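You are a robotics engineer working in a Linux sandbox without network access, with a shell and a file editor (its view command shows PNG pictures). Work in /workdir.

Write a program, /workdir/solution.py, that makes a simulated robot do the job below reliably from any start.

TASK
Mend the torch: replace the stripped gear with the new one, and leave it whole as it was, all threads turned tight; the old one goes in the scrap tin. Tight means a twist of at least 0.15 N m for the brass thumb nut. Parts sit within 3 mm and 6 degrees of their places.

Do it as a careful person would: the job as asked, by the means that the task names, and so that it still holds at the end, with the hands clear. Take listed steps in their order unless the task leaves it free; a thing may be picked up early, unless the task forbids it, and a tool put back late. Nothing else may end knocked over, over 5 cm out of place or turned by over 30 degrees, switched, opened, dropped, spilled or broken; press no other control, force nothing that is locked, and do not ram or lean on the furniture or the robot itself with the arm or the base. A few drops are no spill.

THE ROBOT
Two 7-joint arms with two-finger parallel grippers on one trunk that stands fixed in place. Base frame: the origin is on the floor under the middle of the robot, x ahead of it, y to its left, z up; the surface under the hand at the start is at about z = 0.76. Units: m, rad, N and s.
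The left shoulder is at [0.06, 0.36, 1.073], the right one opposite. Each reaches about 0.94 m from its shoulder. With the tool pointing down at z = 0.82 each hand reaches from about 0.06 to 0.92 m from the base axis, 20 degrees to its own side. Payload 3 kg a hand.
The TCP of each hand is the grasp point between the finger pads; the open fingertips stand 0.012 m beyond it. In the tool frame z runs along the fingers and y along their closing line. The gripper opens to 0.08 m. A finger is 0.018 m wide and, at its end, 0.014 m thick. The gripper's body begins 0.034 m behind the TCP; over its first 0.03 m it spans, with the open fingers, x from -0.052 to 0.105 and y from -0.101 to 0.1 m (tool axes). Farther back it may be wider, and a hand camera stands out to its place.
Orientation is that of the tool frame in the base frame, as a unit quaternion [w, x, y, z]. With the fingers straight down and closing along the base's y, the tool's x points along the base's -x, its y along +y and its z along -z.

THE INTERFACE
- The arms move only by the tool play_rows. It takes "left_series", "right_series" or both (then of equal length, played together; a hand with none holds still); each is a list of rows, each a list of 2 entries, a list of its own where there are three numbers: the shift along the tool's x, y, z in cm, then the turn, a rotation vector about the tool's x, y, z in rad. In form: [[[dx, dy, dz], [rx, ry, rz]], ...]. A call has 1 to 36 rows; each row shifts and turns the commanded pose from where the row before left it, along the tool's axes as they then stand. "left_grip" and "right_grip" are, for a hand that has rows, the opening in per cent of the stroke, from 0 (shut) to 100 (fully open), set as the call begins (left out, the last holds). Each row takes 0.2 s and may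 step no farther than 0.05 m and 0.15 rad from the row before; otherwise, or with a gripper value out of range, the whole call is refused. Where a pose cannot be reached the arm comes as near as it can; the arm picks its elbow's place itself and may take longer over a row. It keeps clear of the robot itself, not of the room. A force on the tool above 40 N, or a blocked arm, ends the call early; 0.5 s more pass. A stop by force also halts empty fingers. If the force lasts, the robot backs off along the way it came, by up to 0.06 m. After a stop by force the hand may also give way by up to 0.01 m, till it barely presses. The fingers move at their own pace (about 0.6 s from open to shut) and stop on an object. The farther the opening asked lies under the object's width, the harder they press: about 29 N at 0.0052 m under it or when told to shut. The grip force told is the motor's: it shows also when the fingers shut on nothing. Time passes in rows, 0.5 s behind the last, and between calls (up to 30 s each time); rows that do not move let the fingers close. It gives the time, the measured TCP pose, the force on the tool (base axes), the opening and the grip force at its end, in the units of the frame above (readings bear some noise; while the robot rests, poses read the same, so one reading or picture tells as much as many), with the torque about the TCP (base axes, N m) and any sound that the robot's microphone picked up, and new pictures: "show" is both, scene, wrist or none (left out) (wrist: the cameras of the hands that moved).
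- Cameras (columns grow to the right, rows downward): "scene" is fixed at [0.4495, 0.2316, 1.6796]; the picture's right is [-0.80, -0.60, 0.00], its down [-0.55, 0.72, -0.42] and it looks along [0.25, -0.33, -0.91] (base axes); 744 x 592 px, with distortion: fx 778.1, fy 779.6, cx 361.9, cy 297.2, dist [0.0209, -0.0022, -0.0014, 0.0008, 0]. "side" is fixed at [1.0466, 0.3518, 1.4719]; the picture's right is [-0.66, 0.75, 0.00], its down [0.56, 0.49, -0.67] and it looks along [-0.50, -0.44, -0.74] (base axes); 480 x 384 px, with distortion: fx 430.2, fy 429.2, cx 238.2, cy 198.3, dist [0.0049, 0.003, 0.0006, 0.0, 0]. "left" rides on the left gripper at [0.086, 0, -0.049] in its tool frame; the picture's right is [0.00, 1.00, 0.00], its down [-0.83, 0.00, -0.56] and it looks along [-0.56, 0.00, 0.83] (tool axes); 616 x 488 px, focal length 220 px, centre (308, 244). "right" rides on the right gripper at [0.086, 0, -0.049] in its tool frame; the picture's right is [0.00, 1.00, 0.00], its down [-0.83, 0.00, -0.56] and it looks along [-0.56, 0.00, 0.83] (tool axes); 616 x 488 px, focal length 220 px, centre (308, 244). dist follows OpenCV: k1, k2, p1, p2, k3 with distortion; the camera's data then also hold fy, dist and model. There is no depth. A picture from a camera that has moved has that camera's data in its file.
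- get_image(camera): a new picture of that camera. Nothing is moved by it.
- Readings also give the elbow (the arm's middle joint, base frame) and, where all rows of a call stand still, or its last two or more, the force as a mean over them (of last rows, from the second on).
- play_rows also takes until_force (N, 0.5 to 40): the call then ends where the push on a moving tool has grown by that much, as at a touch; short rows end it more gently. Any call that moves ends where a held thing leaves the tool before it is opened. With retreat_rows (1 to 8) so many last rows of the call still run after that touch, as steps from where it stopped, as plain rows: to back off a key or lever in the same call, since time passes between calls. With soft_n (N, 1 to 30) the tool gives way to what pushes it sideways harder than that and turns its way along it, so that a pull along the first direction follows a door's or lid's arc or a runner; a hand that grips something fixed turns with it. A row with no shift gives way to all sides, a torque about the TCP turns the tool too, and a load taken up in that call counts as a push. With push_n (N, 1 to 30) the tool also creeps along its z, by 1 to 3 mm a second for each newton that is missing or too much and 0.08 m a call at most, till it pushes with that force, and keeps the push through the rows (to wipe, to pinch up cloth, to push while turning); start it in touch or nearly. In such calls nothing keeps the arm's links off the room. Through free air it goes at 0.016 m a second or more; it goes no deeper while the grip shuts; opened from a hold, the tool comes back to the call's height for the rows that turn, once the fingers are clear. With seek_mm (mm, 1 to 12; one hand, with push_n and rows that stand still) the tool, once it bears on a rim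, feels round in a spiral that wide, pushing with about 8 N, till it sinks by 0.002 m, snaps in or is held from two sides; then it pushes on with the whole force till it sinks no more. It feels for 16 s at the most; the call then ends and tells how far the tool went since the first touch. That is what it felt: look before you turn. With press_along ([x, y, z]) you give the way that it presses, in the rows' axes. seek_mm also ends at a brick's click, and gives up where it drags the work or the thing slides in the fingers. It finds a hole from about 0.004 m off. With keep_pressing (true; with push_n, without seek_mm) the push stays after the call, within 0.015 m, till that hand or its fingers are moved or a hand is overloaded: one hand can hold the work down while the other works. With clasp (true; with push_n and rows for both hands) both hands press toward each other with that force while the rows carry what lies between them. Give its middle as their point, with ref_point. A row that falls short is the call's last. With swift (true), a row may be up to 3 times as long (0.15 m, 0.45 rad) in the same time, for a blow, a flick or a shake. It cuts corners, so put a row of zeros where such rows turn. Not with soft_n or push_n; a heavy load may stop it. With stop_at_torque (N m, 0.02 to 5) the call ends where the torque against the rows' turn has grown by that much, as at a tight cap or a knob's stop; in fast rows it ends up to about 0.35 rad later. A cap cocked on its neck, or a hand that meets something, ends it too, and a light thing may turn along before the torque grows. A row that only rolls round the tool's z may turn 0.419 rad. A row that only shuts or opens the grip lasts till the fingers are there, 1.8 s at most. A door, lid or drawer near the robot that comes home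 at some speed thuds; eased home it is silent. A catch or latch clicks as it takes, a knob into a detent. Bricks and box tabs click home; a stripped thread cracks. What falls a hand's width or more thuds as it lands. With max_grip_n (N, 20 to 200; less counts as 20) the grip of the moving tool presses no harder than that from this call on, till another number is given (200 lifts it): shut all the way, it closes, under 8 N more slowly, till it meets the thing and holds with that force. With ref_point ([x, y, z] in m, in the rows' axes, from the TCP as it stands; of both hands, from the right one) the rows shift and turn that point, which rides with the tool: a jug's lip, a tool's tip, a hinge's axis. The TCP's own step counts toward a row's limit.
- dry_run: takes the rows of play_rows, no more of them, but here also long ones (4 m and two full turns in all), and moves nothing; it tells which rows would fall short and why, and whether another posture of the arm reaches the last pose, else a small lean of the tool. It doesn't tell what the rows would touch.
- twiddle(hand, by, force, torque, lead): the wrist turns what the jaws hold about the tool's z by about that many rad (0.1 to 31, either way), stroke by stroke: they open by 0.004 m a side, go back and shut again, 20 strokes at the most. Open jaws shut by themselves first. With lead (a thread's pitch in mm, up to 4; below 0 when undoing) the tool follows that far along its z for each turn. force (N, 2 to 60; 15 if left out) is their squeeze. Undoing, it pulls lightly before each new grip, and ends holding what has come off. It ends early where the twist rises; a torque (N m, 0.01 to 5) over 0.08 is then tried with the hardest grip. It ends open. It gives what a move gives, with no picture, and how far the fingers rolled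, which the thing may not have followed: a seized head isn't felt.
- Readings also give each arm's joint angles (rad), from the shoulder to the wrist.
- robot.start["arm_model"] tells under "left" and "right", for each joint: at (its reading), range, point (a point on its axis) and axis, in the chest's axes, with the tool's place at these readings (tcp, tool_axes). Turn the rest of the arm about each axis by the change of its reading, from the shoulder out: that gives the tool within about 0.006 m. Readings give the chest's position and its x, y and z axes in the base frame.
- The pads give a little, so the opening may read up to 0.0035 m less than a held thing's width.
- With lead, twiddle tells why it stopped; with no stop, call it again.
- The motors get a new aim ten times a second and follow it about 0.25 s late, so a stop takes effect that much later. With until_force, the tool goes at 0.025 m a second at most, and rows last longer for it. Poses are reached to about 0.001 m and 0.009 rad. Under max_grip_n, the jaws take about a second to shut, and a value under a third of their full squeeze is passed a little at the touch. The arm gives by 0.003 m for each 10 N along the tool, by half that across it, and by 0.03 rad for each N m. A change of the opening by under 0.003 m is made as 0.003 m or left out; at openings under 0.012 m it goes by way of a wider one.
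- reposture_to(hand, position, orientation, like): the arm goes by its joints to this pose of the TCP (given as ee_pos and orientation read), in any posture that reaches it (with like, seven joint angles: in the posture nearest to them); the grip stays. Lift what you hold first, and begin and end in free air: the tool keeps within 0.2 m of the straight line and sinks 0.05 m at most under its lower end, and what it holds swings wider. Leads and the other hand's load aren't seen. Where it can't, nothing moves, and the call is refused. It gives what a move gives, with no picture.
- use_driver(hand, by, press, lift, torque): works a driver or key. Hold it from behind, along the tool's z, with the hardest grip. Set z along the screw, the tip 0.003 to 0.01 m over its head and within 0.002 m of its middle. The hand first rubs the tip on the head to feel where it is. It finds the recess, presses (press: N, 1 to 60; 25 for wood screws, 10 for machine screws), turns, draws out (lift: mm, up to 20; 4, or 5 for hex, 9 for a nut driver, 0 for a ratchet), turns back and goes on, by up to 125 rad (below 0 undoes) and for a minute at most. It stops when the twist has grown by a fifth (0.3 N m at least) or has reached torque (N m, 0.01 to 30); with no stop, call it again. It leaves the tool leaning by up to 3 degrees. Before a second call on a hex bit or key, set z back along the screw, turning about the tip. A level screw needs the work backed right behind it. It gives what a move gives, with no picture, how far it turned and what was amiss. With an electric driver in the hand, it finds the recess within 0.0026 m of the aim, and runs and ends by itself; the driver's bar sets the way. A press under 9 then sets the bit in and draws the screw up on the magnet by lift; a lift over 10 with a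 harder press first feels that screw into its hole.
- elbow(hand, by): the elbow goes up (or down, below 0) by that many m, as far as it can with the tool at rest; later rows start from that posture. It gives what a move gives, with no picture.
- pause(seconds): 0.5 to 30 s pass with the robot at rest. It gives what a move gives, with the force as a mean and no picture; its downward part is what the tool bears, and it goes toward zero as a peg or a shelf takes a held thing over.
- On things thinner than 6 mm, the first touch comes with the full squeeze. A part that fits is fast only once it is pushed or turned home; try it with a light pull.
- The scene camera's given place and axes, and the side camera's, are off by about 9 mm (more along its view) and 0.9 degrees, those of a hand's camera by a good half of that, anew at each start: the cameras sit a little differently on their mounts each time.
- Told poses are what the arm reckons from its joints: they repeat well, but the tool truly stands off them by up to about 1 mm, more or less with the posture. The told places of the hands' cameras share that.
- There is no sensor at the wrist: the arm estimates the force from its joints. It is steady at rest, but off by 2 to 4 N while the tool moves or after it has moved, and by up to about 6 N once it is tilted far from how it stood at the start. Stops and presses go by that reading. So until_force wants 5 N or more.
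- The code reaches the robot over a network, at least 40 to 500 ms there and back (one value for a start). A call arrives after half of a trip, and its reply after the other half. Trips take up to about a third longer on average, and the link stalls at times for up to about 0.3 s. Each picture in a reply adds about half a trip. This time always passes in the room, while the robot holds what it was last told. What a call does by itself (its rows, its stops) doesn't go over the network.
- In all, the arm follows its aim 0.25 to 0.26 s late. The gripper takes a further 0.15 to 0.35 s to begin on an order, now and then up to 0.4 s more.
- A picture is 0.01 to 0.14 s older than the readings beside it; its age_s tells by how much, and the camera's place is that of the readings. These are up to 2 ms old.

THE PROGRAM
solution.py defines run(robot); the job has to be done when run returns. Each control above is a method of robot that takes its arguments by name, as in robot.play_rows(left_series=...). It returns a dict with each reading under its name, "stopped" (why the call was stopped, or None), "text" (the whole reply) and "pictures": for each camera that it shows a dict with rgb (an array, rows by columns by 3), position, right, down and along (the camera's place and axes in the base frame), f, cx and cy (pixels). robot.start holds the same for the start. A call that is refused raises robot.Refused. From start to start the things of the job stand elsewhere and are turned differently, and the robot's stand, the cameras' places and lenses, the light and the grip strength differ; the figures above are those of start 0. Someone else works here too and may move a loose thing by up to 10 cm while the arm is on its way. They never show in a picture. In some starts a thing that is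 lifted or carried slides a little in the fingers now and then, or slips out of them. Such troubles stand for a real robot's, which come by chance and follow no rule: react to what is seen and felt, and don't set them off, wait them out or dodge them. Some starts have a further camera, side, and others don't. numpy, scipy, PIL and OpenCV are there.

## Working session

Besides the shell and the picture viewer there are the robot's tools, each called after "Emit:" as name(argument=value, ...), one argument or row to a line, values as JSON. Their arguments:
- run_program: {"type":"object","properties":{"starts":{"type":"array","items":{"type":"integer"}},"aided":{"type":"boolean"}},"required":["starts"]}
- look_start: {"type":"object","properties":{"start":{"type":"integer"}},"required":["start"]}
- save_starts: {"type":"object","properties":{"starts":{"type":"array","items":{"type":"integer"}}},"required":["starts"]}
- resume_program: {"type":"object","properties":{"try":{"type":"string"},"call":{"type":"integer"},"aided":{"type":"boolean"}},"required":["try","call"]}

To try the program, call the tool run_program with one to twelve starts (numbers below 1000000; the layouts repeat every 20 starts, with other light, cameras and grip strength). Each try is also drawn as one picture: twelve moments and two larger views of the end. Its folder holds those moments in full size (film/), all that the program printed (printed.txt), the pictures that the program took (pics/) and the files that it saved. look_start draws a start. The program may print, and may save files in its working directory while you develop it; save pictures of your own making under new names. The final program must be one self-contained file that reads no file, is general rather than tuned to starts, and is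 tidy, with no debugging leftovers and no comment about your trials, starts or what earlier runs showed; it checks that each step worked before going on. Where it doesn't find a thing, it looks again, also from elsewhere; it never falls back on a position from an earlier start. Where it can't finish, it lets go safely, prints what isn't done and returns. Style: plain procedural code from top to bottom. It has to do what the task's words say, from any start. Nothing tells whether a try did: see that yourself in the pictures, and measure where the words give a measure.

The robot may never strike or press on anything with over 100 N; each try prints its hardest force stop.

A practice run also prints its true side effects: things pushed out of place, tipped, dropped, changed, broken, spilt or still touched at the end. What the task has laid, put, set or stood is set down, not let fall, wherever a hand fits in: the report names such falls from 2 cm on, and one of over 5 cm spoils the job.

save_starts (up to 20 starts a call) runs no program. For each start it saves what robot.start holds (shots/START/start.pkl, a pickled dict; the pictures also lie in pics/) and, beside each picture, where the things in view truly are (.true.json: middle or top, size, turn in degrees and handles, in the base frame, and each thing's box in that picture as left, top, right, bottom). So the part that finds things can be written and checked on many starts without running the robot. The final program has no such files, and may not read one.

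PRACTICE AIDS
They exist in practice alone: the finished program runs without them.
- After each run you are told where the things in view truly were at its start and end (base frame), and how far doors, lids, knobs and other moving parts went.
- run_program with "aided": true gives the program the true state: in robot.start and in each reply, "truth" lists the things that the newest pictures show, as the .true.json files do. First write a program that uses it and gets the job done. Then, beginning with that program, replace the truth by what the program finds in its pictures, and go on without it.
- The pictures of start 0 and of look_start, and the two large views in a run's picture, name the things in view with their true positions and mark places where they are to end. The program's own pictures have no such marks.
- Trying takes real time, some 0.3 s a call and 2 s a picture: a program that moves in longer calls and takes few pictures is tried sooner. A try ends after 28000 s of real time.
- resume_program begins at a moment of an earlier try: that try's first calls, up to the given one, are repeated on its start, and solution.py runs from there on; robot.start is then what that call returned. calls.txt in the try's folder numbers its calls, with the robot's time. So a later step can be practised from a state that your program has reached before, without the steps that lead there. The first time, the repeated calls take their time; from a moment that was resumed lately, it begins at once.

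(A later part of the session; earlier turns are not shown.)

```bash
cd /workdir && for d in runs/011*; do cut -c1-210 $d/printed.txt; done
```

```text
0.9627976190476191
   torch [-1.19  0.17 -0.29  4.25  0.54 -5.5 ] yaw -105.32 q 0.97
[7.5] down p=[644.8 198.3 827.7] yaw=0.0 F=[0.7, 0.4, -2.2] T=[0.13, -0.1, 0.28] w=0.034 g=0.0 []
[8.8] grip p=[644.7 198.3 827.8] yaw=0.1 F=[0.6, -0.1, -2.3] T=[0.36, -0.17, 0.34] w=0.0232 g=36.8 ['left_mean force: [0.67, 0.4, -2.16]']
[10.0] rest p=[644.7 198.4 827.8] yaw=0.1 F=[0.4, 0.3, -1.8] T=[-0.04, -0.07, 0.26] w=0.0232 g=37.2 ['left_mean force: [0.62, 0.35, -2.06]']
[11.2] undo nopush p=[644.7 198.4 827.8] yaw=5.4 F=[0.4, 1.4, -2.2] T=[0.06, -0.17, 0.31] w=0.0232 g=37.3 []
[12.4] undo nopush p=[644.7 198.4 827.8] yaw=11.1 F=[0.6, 1.2, -1.7] T=[0.04, -0.11, 0.31] w=0.0232 g=36.4 []
[13.7] undo nopush p=[644.7 198.5 827.8] yaw=17.0 F=[1.0, 0.2, -1.5] T=[0.1, -0.22, 0.25] w=0.0232 g=36.5 []
[14.9] undo nopush p=[644.7 198.5 827.8] yaw=22.5 F=[1.4, 0.4, -2.2] T=[0.19, 0.05, 0.2] w=0.0232 g=37.1 []
   torch [-0.32 -0.51 -0.13 -2.95  1.58 -2.58] yaw -105.46 q 0.92
[17.6] push p=[645.3 198.4 827.8] yaw=22.5 F=[-2.4, 2.2, 11.9] T=[0.2, 0.15, 0.18] w=0.0232 g=36.7 ['left_mean force: [-2.48, 2.14, 11.49]']
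[18.8] undo push p=[645.3 198.7 827.5] yaw=28.2 F=[-3.1, 3.0, 11.3] T=[0.08, 0.03, 0.18] w=0.0232 g=36.8 []
[20.0] undo push p=[645.3 198.8 827.4] yaw=34.1 F=[-5.2, 3.3, 14.4] T=[0.12, -0.02, 0.17] w=0.0232 g=37.2 []
[21.2] undo push p=[645.3 198.8 827.4] yaw=39.8 F=[-4.3, 2.2, 11.7] T=[0.14, -0.05, 0.02] w=0.0231 g=37.0 []
[22.5] undo push p=[645.3 198.8 827.3] yaw=45.6 F=[-3.4, 2.2, 11.7] T=[0.27, 0.06, 0.14] w=0.0231 g=37.1 []
[23.7] undo push p=[645.3 198.9 827.3] yaw=51.3 F=[-3.4, 2.3, 11.0] T=[-0.03, -0.13, 0.15] w=0.0231 g=36.8 []
   torch [-0.05  0.16 -0.06  1.64 -0.69 -3.61] yaw -105.67 q 0.86
[25.3] tight push p=[645.3 198.8 827.2] yaw=45.7 F=[-2.8, 2.5, 12.6] T=[0.16, -0.05, 0.08] w=0.0231 g=36.8 []
[26.5] tight push p=[645.4 198.8 827.2] yaw=40.1 F=[-3.8, 0.9, 11.7] T=[0.21, -0.19, 0.07] w=0.0231 g=36.4 []
[27.7] tight push p=[645.4 198.7 827.1] yaw=34.3 F=[-2.9, 2.7, 11.4] T=[0.07, -0.06, 0.1] w=0.0231 g=36.9 []
[28.9] tight push p=[645.5 198.7 827. ] yaw=28.6 F=[-2.9, 2.8, 13.1] T=[0.16, -0.04, 0.01] w=0.0231 g=37.1 []
   torch [-0.01  0.26 -0.29 -2.52  1.66  1.24] yaw -105.60 q 0.90
[30.6] tight push p=[645.5 198.6 827. ] yaw=22.8 F=[-3.2, 2.7, 13.3] T=[0.07, -0.03, 0.03] w=0.0232 g=36.3 []
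[31.8] tight push p=[645.7 198.5 827. ] yaw=16.9 F=[-2.8, 2.2, 12.1] T=[0.14, -0.06, 0.12] w=0.0232 g=37.2 []
[33.0] tight push p=[645.7 198.4 827. ] yaw=11.3 F=[-2.9, 2.6, 12.0] T=[-0.15, -0.11, 0.17] w=0.0232 g=37.0 []
[34.3] tight push p=[645.7 198.3 826.9] yaw=5.5 F=[-3.0, 2.7, 12.7] T=[0.19, 0.02, 0.15] w=0.0232 g=36.9 []
   torch [ 0.3   0.39  0.33  1.99 -1.88  0.07] yaw -105.59 q 0.94
[35.9] tight push p=[645.9 198.3 826.9] yaw=0.2 F=[-3.9, 2.2, 11.8] T=[0.08, -0.08, 0.32] w=0.0232 g=37.1 []
[37.1] tight push p=[646.1 198.2 826.7] yaw=-5.5 F=[-0.3, -1.3, 8.5] T=[0.25, -0.16, 0.53] w=0.0232 g=37.0 []
[38.4] tight push p=[646.1 198.1 826.6] yaw=-11.1 F=[-0.6, 0.1, 10.3] T=[0.19, -0.06, 0.46] w=0.0232 g=37.1 []
[39.6] tight push p=[646.1 198.  826.3] yaw=-16.7 F=[-2.3, 1.0, 13.0] T=[0.04, -0.15, 0.55] w=0.0232 g=37.1 []
   torch [ -0.16  -0.52   0.5    2.9   -3.42 -13.44] yaw -106.37 q 0.93
[41.6] open p=[646.1 198.1 826.3] yaw=-16.8 F=[-0.2, 0.7, -1.1] T=[0.06, -0.12, 0.13] w=0.0343 g=0.0 ['left_mean force: [-0.36, 0.82, -1.02]']
   torch [-0.08 -0.03 -0.03 -0.76  1.73  0.24] yaw -106.35 q 0.95
      torch body [0.636, 0.167, 0.792] yaw -106.0 tilt 0 [0.76, 0.824]
      brass thumb nut [0.646, 0.198, 0.818] yaw -122.0 tilt 0 [0.811, 0.825]
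      brass thumb nut [0.606, 0.065, 0.818] yaw -106.0 tilt 0 [0.811, 0.825]
0.9404761904761905
   torch [ 0.22  0.8  -0.37  4.33 -2.47 -2.71] yaw -87.16 q 0.94
[8.2] down p=[709.6 350.5 827.9] yaw=0.0 F=[1.8, 0.7, 1.6] T=[-0.11, 0.08, 0.05] w=0.034 g=0.2 []
[9.3] grip p=[709.4 350.5 827.8] yaw=0.0 F=[1.4, 1.3, 1.6] T=[-0.34, 0.01, 0.09] w=0.0239 g=40.4 ['left_mean force: [1.57, 0.7, 1.62]']
[10.6] rest p=[709.5 350.6 827.8] yaw=0.0 F=[1.8, 0.5, 1.6] T=[0.11, 0.06, 0.07] w=0.0239 g=39.8 ['left_mean force: [1.65, 0.73, 1.62]']
[11.8] undo nopush p=[709.5 350.7 827.8] yaw=5.8 F=[1.0, 0.8, 2.0] T=[0.05, 0.07, -0.04] w=0.0239 g=39.5 []
[13.1] undo nopush p=[709.5 350.7 827.8] yaw=11.5 F=[0.4, 0.8, 1.1] T=[-0.03, -0.06, 0.01] w=0.0239 g=39.8 []
[14.4] undo nopush p=[709.5 350.8 827.8] yaw=17.1 F=[1.5, -0.5, 0.1] T=[0.22, -0.01, 0.02] w=0.0239 g=40.0 []
[15.7] undo nopush p=[709.5 350.8 827.9] yaw=23.0 F=[2.2, 0.6, -1.0] T=[0.07, 0.07, -0.04] w=0.0239 g=40.1 []
   torch [-0.49  0.83 -0.44 -3.73  4.77 12.03] yaw -86.47 q 0.89
[18.4] push p=[710.  350.8 827.8] yaw=23.0 F=[-2.2, 0.8, 11.7] T=[0.16, 0.1, -0.02] w=0.0239 g=39.7 ['left_mean force: [-2.35, 0.55, 11.12]']
[19.7] undo push p=[710.  350.8 827.8] yaw=28.8 F=[-2.4, 2.3, 11.6] T=[0.09, 0.08, 0.04] w=0.0239 g=39.4 []
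[21.0] undo push p=[710.1 350.9 827.8] yaw=34.3 F=[-3.7, 1.4, 12.4] T=[0.06, -0.04, 0.03] w=0.0239 g=40.6 []
[22.2] undo push p=[710.  350.9 827.8] yaw=40.2 F=[-3.4, 2.5, 11.6] T=[-0.03, 0.05, 0.07] w=0.0239 g=40.0 []
[23.5] undo push p=[710.1 350.9 827.7] yaw=45.6 F=[-2.4, 0.3, 11.3] T=[0.07, 0.22, 0.12] w=0.0239 g=39.7 []
[24.8] undo push p=[710.1 350.9 827.6] yaw=51.4 F=[-4.0, 1.0, 12.3] T=[0.06, 0.12, 0.06] w=0.0239 g=40.5 []
   torch [-0.16 -0.25 -0.01 -3.08 -0.03 -2.69] yaw -86.62 q 0.85
[26.4] tight push p=[710.1 350.9 827.5] yaw=45.8 F=[-3.7, 0.3, 13.9] T=[0.08, 0.05, -0.02] w=0.0239 g=40.3 []
[27.7] tight push p=[710.7 350.7 827.6] yaw=40.2 F=[-2.5, 1.2, 11.4] T=[0.08, 0.1, -0.07] w=0.0239 g=40.2 []
[29.0] tight push p=[710.7 350.7 827.5] yaw=34.7 F=[-3.4, 1.3, 11.3] T=[-0.04, 0.05, -0.01] w=0.0239 g=39.7 []
[30.3] tight push p=[710.9 350.6 827.3] yaw=28.8 F=[-4.0, 2.4, 12.5] T=[-0.01, -0.01, 0.04] w=0.0239 g=39.7 []
   torch [0.21 0.54 0.12 2.07 0.08 0.57] yaw -86.59 q 0.85
[32.1] tight push p=[710.9 350.6 827.2] yaw=23.1 F=[-2.2, 1.2, 11.1] T=[-0.08, -0.01, 0.0] w=0.0239 g=40.2 []
[33.3] tight push p=[710.9 350.6 827.1] yaw=17.2 F=[-4.2, 2.1, 11.9] T=[-0.12, -0.18, 0.04] w=0.0239 g=40.3 []
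[34.6] tight push p=[710.9 350.5 826.8] yaw=11.6 F=[-2.6, 2.4, 10.2] T=[-0.15, -0.07, 0.06] w=0.0239 g=40.2 []
[35.9] tight push p=[711.  350.4 826.5] yaw=5.8 F=[-0.5, 0.8, 9.9] T=[-0.2, -0.06, 0.04] w=0.0237 g=40.2 []
   torch [ 0.54  0.24  0.23  2.33 -1.62  0.07] yaw -86.58 q 0.83
[37.6] tight push p=[711.3 350.5 825.8] yaw=0.1 F=[-1.9, 0.4, 11.2] T=[-0.15, -0.07, -0.15] w=0.0233 g=39.9 []
[38.9] tight push p=[711.4 350.4 825.3] yaw=-5.6 F=[-1.4, 0.7, 9.2] T=[-0.24, -0.2, -0.06] w=0.0231 g=39.8 []
[40.2] tight push p=[711.4 350.3 825.2] yaw=-11.3 F=[-2.9, 1.0, 13.0] T=[-0.17, -0.06, -0.08] w=0.0231 g=40.1 []
[41.6] tight push p=[711.4 350.2 825. ] yaw=-16.7 F=[-3.0, 0.3, 10.6] T=[-0.04, -0.18, -0.02] w=0.0231 g=39.9 []
   torch [ 0.1  -0.4   0.37  2.31 -4.44 -1.41] yaw -86.67 q 0.83
[43.8] open p=[711.4 350.2 825. ] yaw=-16.8 F=[-0.6, 0.2, 0.3] T=[0.07, -0.24, -0.18] w=0.034 g=0.0 ['left_mean force: [-0.34, 0.41, 0.28]']
   torch [ 0.2   0.27  0.09 -0.93 -0.23 -0.02] yaw -86.67 q 0.92
      torch body [0.712, 0.318, 0.792] yaw -87.0 tilt 0 [0.76, 0.824]
      brass thumb nut [0.71, 0.351, 0.818] yaw -88.0 tilt 0 [0.811, 0.825]
      brass thumb nut [0.719, 0.212, 0.818] yaw -87.0 tilt 0 [0.811, 0.825]
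```

```bash
cd /workdir; ls; wc -l src/*; cat src/a_geom.py src/b_model.py
```

```text
D.pkl
Ls0.pkl
Ls1.pkl
Ls2.pkl
Sc.pkl
bun.py
calib.py
dev.py
e.py
fcal.py
fcal2.py
he14.npy
m14.npy
pics
runs
shots
show.py
solution.py
src
start0
t1.py
t2.py
tools.py
tri.py
v
xlib.py
xp.py
  110 src/a_geom.py
   59 src/b_model.py
  132 src/c_vision.py
  121 src/d_find.py
   69 src/e_move.py
  491 total
import cv2
import numpy as np
from scipy.spatial.transform import Rotation

MM = 0.001
TABLE = 0.76
inv = np.linalg.inv


# ---------------------------------------------------------------- poses and solids

def frame(x=0.0, y=0.0, z=0.0, yaw=0.0):
    c, s = np.cos(yaw), np.sin(yaw)
    return np.array([[c, -s, 0, x], [s, c, 0, y], [0, 0, 1, z], [0, 0, 0, 1.0]])


def twist(shift=(0, 0, 0), turn=(0, 0, 0)):
    pose = frame(*shift)
    pose[:3, :3] = Rotation.from_rotvec(turn).as_matrix()
    return pose


def untwist(pose):
    return np.r_[pose[:3, 3], Rotation.from_matrix(pose[:3, :3]).as_rotvec()]


def carry(pose, points):
    return np.asarray(points) @ pose[:3, :3].T + pose[:3, 3]


def yaw_of(pose):
    return np.arctan2(pose[1, 0], pose[0, 0])


def level(pose, height=TABLE):
    return frame(*pose[:2, 3], height, yaw_of(pose))


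def wrap(angle):
    return (angle + np.pi) % (2 * np.pi) - np.pi


def unit(vectors):
    return vectors / (np.linalg.norm(vectors, axis=-1, keepdims=True) + 1e-12)


def box(colour, x0, x1, y0, y1, z0, z1, is_round=False):
    """A solid is (colour, is_round, map from the unit cube or cylinder). Measures are in mm."""
    low, high = np.array([x0, y0, z0]) * MM, np.array([x1, y1, z1]) * MM
    return colour, is_round, frame(*(low + high) / 2) @ np.diag([*(high - low) / 2, 1])


def rod(colour, x, y, radius, z0, z1):
    return box(colour, x - radius, x + radius, y - radius, y + radius, z0, z1, True)


def barrel(colour, x0, x1, y, z, radius):
    return placed(twist(turn=(0, np.pi / 2, 0)), [rod(colour, -z, y, radius, x0, x1)])[0]


def placed(pose, solids):
    return [(colour, is_round, pose @ shape) for colour, is_round, shape in solids]


def cast(solids, eye, rays):
    """For each ray, the index of the first solid that it meets (-1: none) and how far along that is."""
    first, depth = np.full(len(rays), -1), np.full(len(rays), np.inf)
    with np.errstate(all="ignore"):
        for index, (_, is_round, shape) in enumerate(solids):
            back = inv(shape)
            start, way = carry(back, eye), back[:3, :3] @ rays.T
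            one, other = (-1 - start[:, None]) / way, (1 - start[:, None]) / way
            near, far = np.minimum(one, other), np.maximum(one, other)
            if is_round:
                square = way[0] ** 2 + way[1] ** 2
                middle = -(start[:2] @ way[:2]) / square
                half = np.sqrt(middle ** 2 - (start[:2] @ start[:2] - 1) / square)
                near[0], far[0] = middle - half, middle + half
            near, far = near.max(0), far.min(0)
            hit = (near < far) & (near > 0) & (near < depth)
            first[hit], depth[hit] = index, near[hit]
    return first, depth


def outline(solid, eye, spacing):
    """Points and directions along a solid's edges, and along its two horizons if it is round."""
    _, is_round, shape = solid
    size = 2 * np.linalg.norm(shape[:3, :3], axis=0)
    points, ways = [], []

    def line(through, axis):
        count = int(min(size[axis] / spacing, 40) + 0.5)
        along = np.eye(3)[axis]
        points.append(through + np.outer((2 * np.arange(count) + 1 - count) / max(count, 1), along))
        ways.append(np.tile(along, (count, 1)))

    if is_round:
        angle = np.linspace(0, 2 * np.pi, int(max(np.pi * size[0] / spacing, 12)), endpoint=False)
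        for z in (1, -1)[:1 + int(size[2] > 0.3 * MM)]:
            points.append(np.c_[np.cos(angle), np.sin(angle), 0 * angle + z])
            ways.append(np.c_[-np.sin(angle), np.cos(angle), 0 * angle])
        x, y, _ = carry(inv(shape), eye)
        for side in (-1, 1):
            horizon = np.arctan2(y, x) + side * np.arccos(1 / max(np.hypot(x, y), 1))
            line([np.cos(horizon), np.sin(horizon), 0], 2)
    else:
        for axis in range(3):
            for corner in ((0, 1, 1), (0, 1, -1), (0, -1, 1), (0, -1, -1)):
                line(np.roll(corner, axis), axis)
    return carry(shape, np.vstack(points)), unit(np.vstack(ways) @ shape[:3, :3].T)


# ---------------------------------------------------------------- what the things look like

COLOURS = {
    "wood": (140, 76, 42), "floor": (125, 110, 92), "paper": (205, 195, 182), "black": (20, 14, 12),
    "grey": (50, 43, 40), "yellow": (202, 148, 28), "red": (170, 27, 16), "tin": (135, 20, 14),
    "steel": (112, 100, 92), "white": (202, 192, 182), "green": (32, 72, 28), "blue": (31, 60, 130),
    "brass": (189, 136, 46), "knurl": (111, 60, 6), "orange": (215, 104, 30), "rust": (75, 14, 3),
    "brown": (115, 66, 33), "umber": (34, 11, 4),
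}
STUDS = (-59.5, 79.5)
AXLE, PIN, DOWELS, KNOB = 26.5, -9.5, -23.5, 34.1


def gear_solids(face, teeth):
    return [rod(teeth, 0, 0, 18.4, 0, 6.7), rod(face, 0, 0, 18.4, 6.7, 6.8), rod(teeth, 0, 0, 6.8, 6.7, 17.8),
            rod(face, 0, 0, 6.8, 17.8, 17.9), rod("black", 0, 0, 2.1, 17.9, 18)]


NUT = [rod("knurl", 0, 0, 12.6, 0, 13.8), rod("brass", 0, 0, 12.6, 13.8, 13.9), rod("black", 0, 0, 3.3, 13.9, 14)]
SOLIDS = {
    "body": [box("black", -94, 92, -35.5, 35.5, 0.5, 10.8), box("yellow", -101, -93.8, -33.3, 33.3, 1, 53),
             barrel("yellow", -110.3, -101, 0, 31, 25.5), barrel("yellow", -135.2, -110.3, 0, 31, 30),
             barrel("black", -145.6, -135.2, 0, 31, 30.2), box("red", -126.1, -115.1, -6.6, 6.6, 58, 63.5),
             box("green", -85.7, -47.7, -28, -13.8, 10, 13.9), barrel("green", -83.3, -45.3, 21.4, 17, 6.8),
             rod("white", -37.5, 0, 8.7, 12, 30), rod("black", -37.5, 0, 2, 30, 30.1),
             rod("steel", PIN, 0, 2, 12, 22.7), rod("black", AXLE, 0, 7, 10, 20), rod("steel", AXLE, 0, 2, 20, 29),
             *[rod("black", x, 0, 5.3, 10, 47.6) for x in STUDS], *[rod("steel", x, 0, 3, 47.6, 63.1) for x in STUDS],
             *[rod("black", DOWELS, y, 3.9, 10, 30.6) for y in (-25.8, 25.8)],
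             *[rod("steel", DOWELS, y, 2.5, 30.6, 36.4) for y in (-25.8, 25.8)]],
    "cover": [box("yellow", -92.4, 92.4, -36, 36, 0, 38.8), box("yellow", -17, 17, -7, 7, 38.8, 51.4),
              rod("yellow", AXLE, 0, 9.3, 38.8, 52.6), *[rod("black", x, 0, 4, 38.8, 38.9) for x in STUDS]],
    "crank": [rod("grey", 0, 0, 9.6, 52.6, 70.9), box("grey", 0, 39.9, -4.6, 4.6, 62, 69.7),
              rod("red", KNOB, 0, 6.6, 69.7, 84.8)],
    "bridge": [box("blue", -19, 19, -31.9, 31.9, 0, 2.4), box("blue", -10.7, 10.7, -5, 5, 2.4, 15),
               *[rod("black", 0, y, 3, 2.4, 2.5) for y in (-25.8, 25.8)]],
    "head nut": NUT,
    "tail nut": NUT,
    "new gear": gear_solids("orange", "rust"),
    "old gear": gear_solids("brown", "umber"),
    "tin": [box("tin", -42, 42, -34, 34, 2, 21)],
    "leaflet": placed(twist(turn=(0, 0.295, 0)), [box("paper", 0, 3, -210, 210, 0, 303)]),
    "table": [box("wood", 0, 900, -1500, 0, -25, 0)],
}

# Edges of a finger in the tool frame, y counted from its pad: two ends (mm), sign of the step in brightness, points.
FINGER_EDGES = [
    (7.19, 8.81, 10.94, 6.10, -0.46, 11.60, 1, 8),
    (8.80, 9.29, 6.32, 8.87, 9.38, -6.29, -1, 14),
    (8.47, 7.92, -5.87, -9.90, 7.89, -5.89, -1, 10),
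    (-8.73, 7.80, -5.44, -9.30, -0.21, -5.02, -1, 8),
    (-8.87, -0.05, -1.69, -6.93, 0.31, 2.67, -1, 6),
    (8.55, 14.27, 13.21, 9.04, 14.38, -0.48, 0, 12),
    (8.63, 12.62, -0.61, 10.55, 22.94, -18.97, 0, 20),
    (10.67, 25.08, -21.48, 11.01, 24.92, -31.88, 0, 12),
    (-8.84, 7.75, -5.72, -10.13, 15.78, -19.31, 0, 16),
    (-9.98, 11.56, -22.91, -10.33, 11.57, -27.99, 0, 6),
]
```

```bash
cd /workdir; cat src/c_vision.py src/d_find.py src/e_move.py
```

```text
# ---------------------------------------------------------------- fitting a model's edges to pictures

FOCAL, CENTRE = 220.4, np.array([307.5, 243.5])
OPPONENT = np.array([[0.3, 0.3, 0.3], [1, -1, 0], [0, 1, -1]], np.float32)
LENS = frame(0.086, 0, -0.0486) @ twist(turn=(0, -0.5972, 0)) @ frame(yaw=np.pi / 2)

where = {}
mount = {"left": LENS, "right": LENS}


def pixels(camera, points):
    seen = carry(inv(camera), points)
    return CENTRE + FOCAL * seen[..., :2] / np.maximum(seen[..., 2:], MM)


def rays_through(camera, spots):
    return np.c_[(spots - CENTRE) / FOCAL, np.ones(len(spots))] @ camera[:3, :3].T


def sample(image, spots):
    spots = spots.astype(np.float32)
    return cv2.remap(image, spots[..., 0], spots[..., 1], cv2.INTER_CUBIC, borderMode=cv2.BORDER_REPLICATE)


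def make_view(hand, rgb, tool, opening):
    image = cv2.GaussianBlur(rgb.astype(np.float32), (0, 0), 0.6) @ OPPONENT.T
    return {"hand": hand, "rgb": rgb, "image": image, "tool": tool, "opening": opening}


def camera_of(view):
    return view["tool"] @ mount[view["hand"]]


def finger_solids(opening):
    half = opening / MM / 2
    finger = [box(None, -9.5, 9.5, half, half + 14.5, -6, 12.3), box(None, -11, 11, half + 7, half + 20, -34, -4),
              box(None, -11, 11, half + 7, half + 26, -34, -12)]
    return finger + placed(frame(yaw=np.pi), finger)


def scenery(view, poses):
    """The solids of the given things and of the hand that took the view, and the owner of each."""
    solids = placed(view["tool"], finger_solids(view["opening"]) + [box(None, -34, 34, -102, 102, -100, -33)])
    owners = ["hand"] * len(solids)
    for name, pose in poses.items():
        solids += placed(pose, SOLIDS[name])
        owners += [name] * len(SOLIDS[name])
    return solids, np.array(owners)


def across(camera, points, ways):
    spots = pixels(camera, points)
    along = unit(pixels(camera, points + ways * 0.1 * MM) - spots)
    return spots, np.c_[along[:, 1], -along[:, 0]]


def visible_edges(view, names, poses):
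    """Edge points of the named things that part two colours in this view, with the colour step across each."""
    camera = camera_of(view)
    eye = camera[:3, 3]
    solids, owners = scenery(view, poses)
    spacing = max(4 * np.linalg.norm(poses[names[0]][:3, 3] - eye) / FOCAL, 1.5 * MM)
    pieces = {index: outline(solids[index], eye, spacing) for index in np.flatnonzero(np.isin(owners, names))}
    source = np.concatenate([np.full(len(piece[0]), index) for index, piece in pieces.items()])
    points, ways = (np.vstack(column) for column in zip(*pieces.values()))
    spots, normals = across(camera, points, ways)
    probes = spots + np.array([-2.0, -0.5, 0.5, 2.0])[:, None, None] * normals
    first = cast(solids, eye, rays_through(camera, probes.reshape(-1, 2)))[0].reshape(4, -1)
    palette = np.array([COLOURS.get(solid[0], (np.nan,) * 3) for solid in solids] + [COLOURS["floor"]]) @ OPPONENT.T
    colour = palette[first]
    step = colour[2] - colour[1]
    keep = (colour[0] == colour[1]).all(1) & (colour[2] == colour[3]).all(1) & (np.linalg.norm(step, axis=1) > 35)
    keep &= (first[1:3] == source).any(0) & (cast(solids, eye, points - eye)[1] > 0.99)
    keep &= (abs(spots - CENTRE) < CENTRE - 4).all(1)
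    return points[keep], normals[keep], step[keep], source[keep]


def find_edges(image, spots, normals, steps, reach):
    """How far along its normal each expected colour step lies, and how clear it is (0: not there)."""
    stride = 0.5 if reach < 8 else 1.0
    offsets = np.arange(-reach - 2 * stride, reach + 2.1 * stride, stride)
    profile = sample(image, spots[:, None] + normals[:, None] * offsets[:, None])
    slope, offsets = (profile[:, 2:] - profile[:, :-2]) / (2 * stride), offsets[2:-2]
    size = np.linalg.norm(steps, axis=1)[:, None]
    strength = np.linalg.norm(slope, axis=2)
    match = np.where(size > 0, np.einsum("nsc,nc->ns", slope, unit(steps)), strength)
    before, peak, after = match[:, :-2], match[:, 1:-1], match[:, 2:]
    clarity = np.minimum(peak / np.maximum(0.25 * size, 20), 1) * (peak / (strength[:, 1:-1] + 1e-6)) ** 2
    clarity *= (peak >= before) & (peak > after) & (clarity > 0.2)
    best = np.arange(len(spots)), np.argmax(clarity * np.exp(-0.5 * (offsets / reach) ** 2), axis=1)
    fine = (after - before)[best] / np.maximum((2 * peak - before - after)[best], 1e-6)
    return offsets[best[1]] + np.clip(fine, -1, 1) * stride / 2, clarity[best]


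def adjust(pose, prior, slack, sightings, scale):
    """The pose that best lays the sighted edge points on their edges and stays within slack of the prior."""
    def misses(trial):
        return np.concatenate([((pixels(camera, carry(trial, points)) - found) * normals).sum(1)
                               for camera, points, found, normals, _ in sightings])

    clarity = np.concatenate([sighting[4] for sighting in sightings])
    for _ in range(4):
        miss = misses(pose)
        slopes = np.array([misses(pose @ twist(*nudge.reshape(2, 3))) - miss for nudge in np.eye(6) * 1e-5]) / 1e-5
        weight = clarity / (1 + (miss / scale) ** 2) / max(1, scale) ** 2
        hold = 1 / np.asarray(slack) ** 2
        change = np.linalg.solve((slopes * weight) @ slopes.T + np.diag(hold),
                                 -(slopes * weight) @ miss - hold * untwist(inv(prior) @ pose))
        pose = pose @ twist(change[:3], change[3:])
    return pose, np.mean((abs(misses(pose)) < 1.5) & (clarity > 0))


def fit(views, names, guess, slack, reaches=(24, 12, 6, 3, 2)):
    """Fits things that move as one; guess is the pose of the first. Gives its pose and the share of edges found."""
    riders = {name: inv(where[names[0]]) @ where[name] for name in names[1:]}
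    pose, share = guess, 0.0
    for reach in reaches:
        poses = {**where, names[0]: pose, **{name: pose @ offset for name, offset in riders.items()}}
        sightings = []
        for view in views:
            points, normals, steps, _ = visible_edges(view, names, poses)
            if len(points) >= 10:
                spots = pixels(camera_of(view), points)
                offsets, clarity = find_edges(view["image"], spots, normals, steps, reach)
                found = spots + normals * offsets[:, None]
                sightings.append((camera_of(view), carry(inv(pose), points), found, normals, clarity))
        if not sightings:
            return guess, 0.0
        pose, share = adjust(pose, guess, slack, sightings, reach / 3)
    return pose, share


# ---------------------------------------------------------------- calibration and search

def finger_sighting(view, tool, reach):
    """Sights the edges of both fingers; tool is the supposed pose of the hand in its camera's frame."""
    points, ways, steps = [], [], []
    for *ends, sign, count in FINGER_EDGES:
        start, end = np.reshape(ends, (2, 3)) * MM + [0, view["opening"] / 2, 0]
        for side in (-1, 1):
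            points.append(np.linspace(start, end, count + 2)[1:-1] * [1, side, 1])
            ways.append(np.tile(unit(end - start) * [1, side, 1], (count, 1)))
            steps.append(np.tile(np.array([90.0, 20, 12]) * -side * sign, (count, 1)))
    points, ways, steps = np.vstack(points), np.vstack(ways), np.vstack(steps)
    spots, normals = across(inv(tool), points, ways)
    offsets, clarity = find_edges(view["image"], spots, normals, steps, reach)
    return np.eye(4), points, spots + normals * offsets[:, None], normals, clarity


def calibrate(hand, views):
    """Finds how the camera really sits on the hand from where the fingers show in its pictures."""
    def settle(tool, views, reaches):
        for reach in reaches:
            sightings = [finger_sighting(view, tool, reach) for view in views]
            tool, share = adjust(tool, inv(LENS), [0.01] * 3 + [0.012] * 3, sightings, reach / 4)
        return tool, share

    seeds = [inv(LENS) @ frame(*(np.array(corner) - 1) * 0.007) for corner in np.ndindex(3, 3, 3)]
    tool, _ = max((settle(seed, views[:2], (8, 5, 3)) for seed in seeds), key=lambda result: result[1])
    tool, share = settle(tool, views, (3, 2, 2))
    mount[hand] = inv(tool)
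    return share


CELL = 0.004
GRID = np.stack(np.meshgrid(np.arange(0.4, 1.15, CELL), np.arange(-0.7, 0.8, CELL), indexing="ij"), axis=-1)


def from_above(views, height, hidden_by):
    """A picture of the plane at a height over the table, made up of the nearest views, and which cells it shows."""
    points = np.dstack([GRID, np.full(GRID.shape[:2], TABLE + height)])
    picture, nearest = np.zeros(points.shape, np.float32), np.full(GRID.shape[:2], 0.6)
    for view in views:
        camera = camera_of(view)
        spots, rays = pixels(camera, points), points - camera[:3, 3]
        distance = np.linalg.norm(rays, axis=2)
        seen = (abs(spots - CENTRE) < CENTRE).all(2) & (distance < nearest)
        seen[seen] = cast(scenery(view, hidden_by)[0], camera[:3, 3], rays[seen])[1] > 1
        picture[seen] = sample(cv2.GaussianBlur(view["rgb"], (0, 0), 1), spots)[seen]
        nearest[seen] = distance[seen]
    return picture, nearest < 0.6


def border(before, after):
    """The longest straight border from one kind of cell to the other down the rows: its row at each column."""
    before, after = (cv2.erode(np.uint8(kind), np.ones((3, 1))) > 0 for kind in (before, after))
    rows, columns = np.nonzero(before[:-6] & after[6:])
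    best, line = 40, None
    for slope in np.linspace(-0.3, 0.3, 121):
        offset = rows - slope * columns + 200
        votes = np.convolve(np.bincount(np.int32(offset + 0.5), minlength=3), np.ones(3), "same")
        if votes.max() > best:
            on_line = abs(offset - votes.argmax()) < 3
            best, line = votes.max(), np.polyfit(columns[on_line], rows[on_line] + 3, 1)
    return None if line is None else np.polyval(line, np.arange(before.shape[1]))


def find_furniture(views):
    """Finds the table's near left corner and the leaflet that stands behind the work."""
    picture, seen = from_above(views, 0, {})
    brightness = picture.sum(2) + 1
    redness, yellowness = np.moveaxis(-np.diff(picture, axis=2), 2, 0) / brightness
    wood = seen & (redness > 0.14) & (yellowness < 0.24)
    pale = seen & (redness < 0.125) & (yellowness < 0.14) & (brightness > 150)
    (x0, y0), ys = GRID[0, 0], GRID[0, :, 1]
    front, end, foot = border(pale, wood), border(wood.T, pale.T), border(wood, pale)
    if front is not None:
        left = ys[-1] if end is None else y0 + CELL * end[int(np.clip(front.mean() + 20, 0, len(end) - 1))]
        where["table"] = frame(x0 + CELL * np.interp(left, ys, front), left, TABLE, np.arctan(front[0] - front[1]))
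    if foot is not None:
        seeds = [frame(x0 + CELL * row, y, TABLE, np.arctan(foot[0] - foot[1])) for row, y in zip(foot[::12], ys[::12])]
        fits = [fit(views, ["leaflet"], seed, [0.01, 0.05, MM, MM, 0.02, 0.03], (16, 8, 4)) for seed in seeds]
        pose, share = max(fits, key=lambda result: result[1])
        if share > 0.5:
            where["leaflet"] = pose


# How to search for a thing: the colour, height and width of its main patch, and how many turns of 30 degrees to try.
LOOKS = {"body": ("yellow", 0.04, 0.06, 12), "cover": ("yellow", 0.035, 0.06, 12), "tin": ("tin", 0.012, 0.06, 6),
         "bridge": ("blue", 0.004, 0.035, 6), "new gear": ("orange", 0.008, 0.028, 0),
         "old gear": ("umber", 0.006, 0.036, 0), "head nut": ("yellow", 0.012, 0.02, 0),
         "tail nut": ("yellow", 0.012, 0.02, 0)}


def resting(name):
    """How far a thing on the table may be from a fair guess, in shift and turn."""
    return [0.03, 0.03, 0.0015, 0.006, 0.006, 0.5 if LOOKS[name][3] else 0.001]


def search(views, names):
    """Looks for things that move as one anywhere on the table. Gives the first one's pose and the share found."""
    colour, height, width, turns = LOOKS[names[0]]
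    picture, seen = from_above(views, height, {name: pose for name, pose in where.items() if name not in names})
    x, y, _ = np.moveaxis(carry(inv(where["table"]), np.dstack([GRID, 0 * seen])), 2, 0)
    seen = np.float32(seen & (x > 0.004) & (x < 0.45) & (y < -0.004))
    tint = picture @ OPPONENT.T @ unit(OPPONENT @ np.subtract(COLOURS[colour], COLOURS["wood"]))
    middle, around = (cv2.blur(tint * seen, (size, size)) / (cv2.blur(seen, (size, size)) + 0.1)
                      for size in (int(width / CELL), int(3 * width / CELL)))
    contrast = (middle - around) * seen
    best = np.eye(4), 0.0
    for _ in range(8):
        if contrast.max() < 5 or best[1] > 0.8:
            break
        spot = GRID[np.unravel_index(contrast.argmax(), contrast.shape)]
        contrast[np.linalg.norm(GRID - spot, axis=2) < width] = 0
        view = min(views, key=lambda view: np.linalg.norm(camera_of(view)[:3, 3] - [*spot, TABLE]))
        for yaw in np.arange(max(turns, 1)) * np.pi / 6:
            pose, _ = fit([view], names, frame(*spot, TABLE, yaw), resting(names[0]), (20, 12, 6) if turns else (6, 4))
            result = fit([view], names, level(pose), resting(names[0]), (4, 2))
            best = max(best, result, key=lambda result: result[1])
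    return best


# ---------------------------------------------------------------- moving and looking

DOWN = np.diag([-1.0, 1, -1, 1])
STILL = [[0, 0, 0], [0, 0, 0]]

state = {}
tool = {}
told_lens = {"left": LENS, "right": LENS}


def note(reply):
    state["reply"] = reply
    for hand in ("left", "right"):
        w, x, y, z = reply[hand + "_orientation"]
        tool[hand] = twist(reply[hand + "_ee_pos"], Rotation.from_quat([x, y, z, w]).as_rotvec())
    return reply


def reading(hand, name):
    return state["reply"][f"{hand}_{name}"]


def play(hand, rows, opening=None, **options):
    """Plays rows for one hand and tells why they were stopped, or None."""
    if opening is not None:
        options[hand + "_grip"] = opening / 0.08 * 100
    for first in range(0, len(rows), 36):
        if note(state["robot"].play_rows(**{hand + "_series": rows[first:first + 36]}, **options))["stopped"]:
            break
    return state["reply"]["stopped"]


def between(start, end, step, turn=0.13):
    """Poses along the straight way from start to end, without start."""
    rotation = untwist(inv(start) @ end)[3:]
    shift = end[:3, 3] - start[:3, 3]
    count = int(max(np.linalg.norm(shift) / step, np.linalg.norm(rotation) / turn)) + 1
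    return [frame(*shift * part) @ start @ twist(turn=rotation * part) for part in np.arange(1, count + 1) / count]


def move(hand, *targets, step=0.025, **options):
    poses = [tool[hand]]
    for target in targets:
        poses += between(poses[-1], target, step)
    changes = [untwist(inv(one) @ other) for one, other in zip(poses, poses[1:])]
    return play(hand, [[list(change[:3] * 100), list(change[3:])] for change in changes], **options)


def raised(pose, height):
    return frame(z=height) @ pose


def set_fingers(hand, opening, **options):
    play(hand, [STILL], opening, **options)
    return reading(hand, "grip_width")


def told_camera(picture):
    axes = np.transpose([picture[axis] for axis in ("right", "down", "along")])
    return twist(picture["position"], Rotation.from_matrix(axes).as_rotvec())


def look(hand):
    picture = state["robot"].get_image(camera=hand)["pictures"][hand]
    view = make_view(hand, picture["rgb"], told_camera(picture) @ inv(told_lens[hand]), reading(hand, "grip_width"))
    view["read"], tool[hand] = tool[hand], view["tool"]
    return view
```

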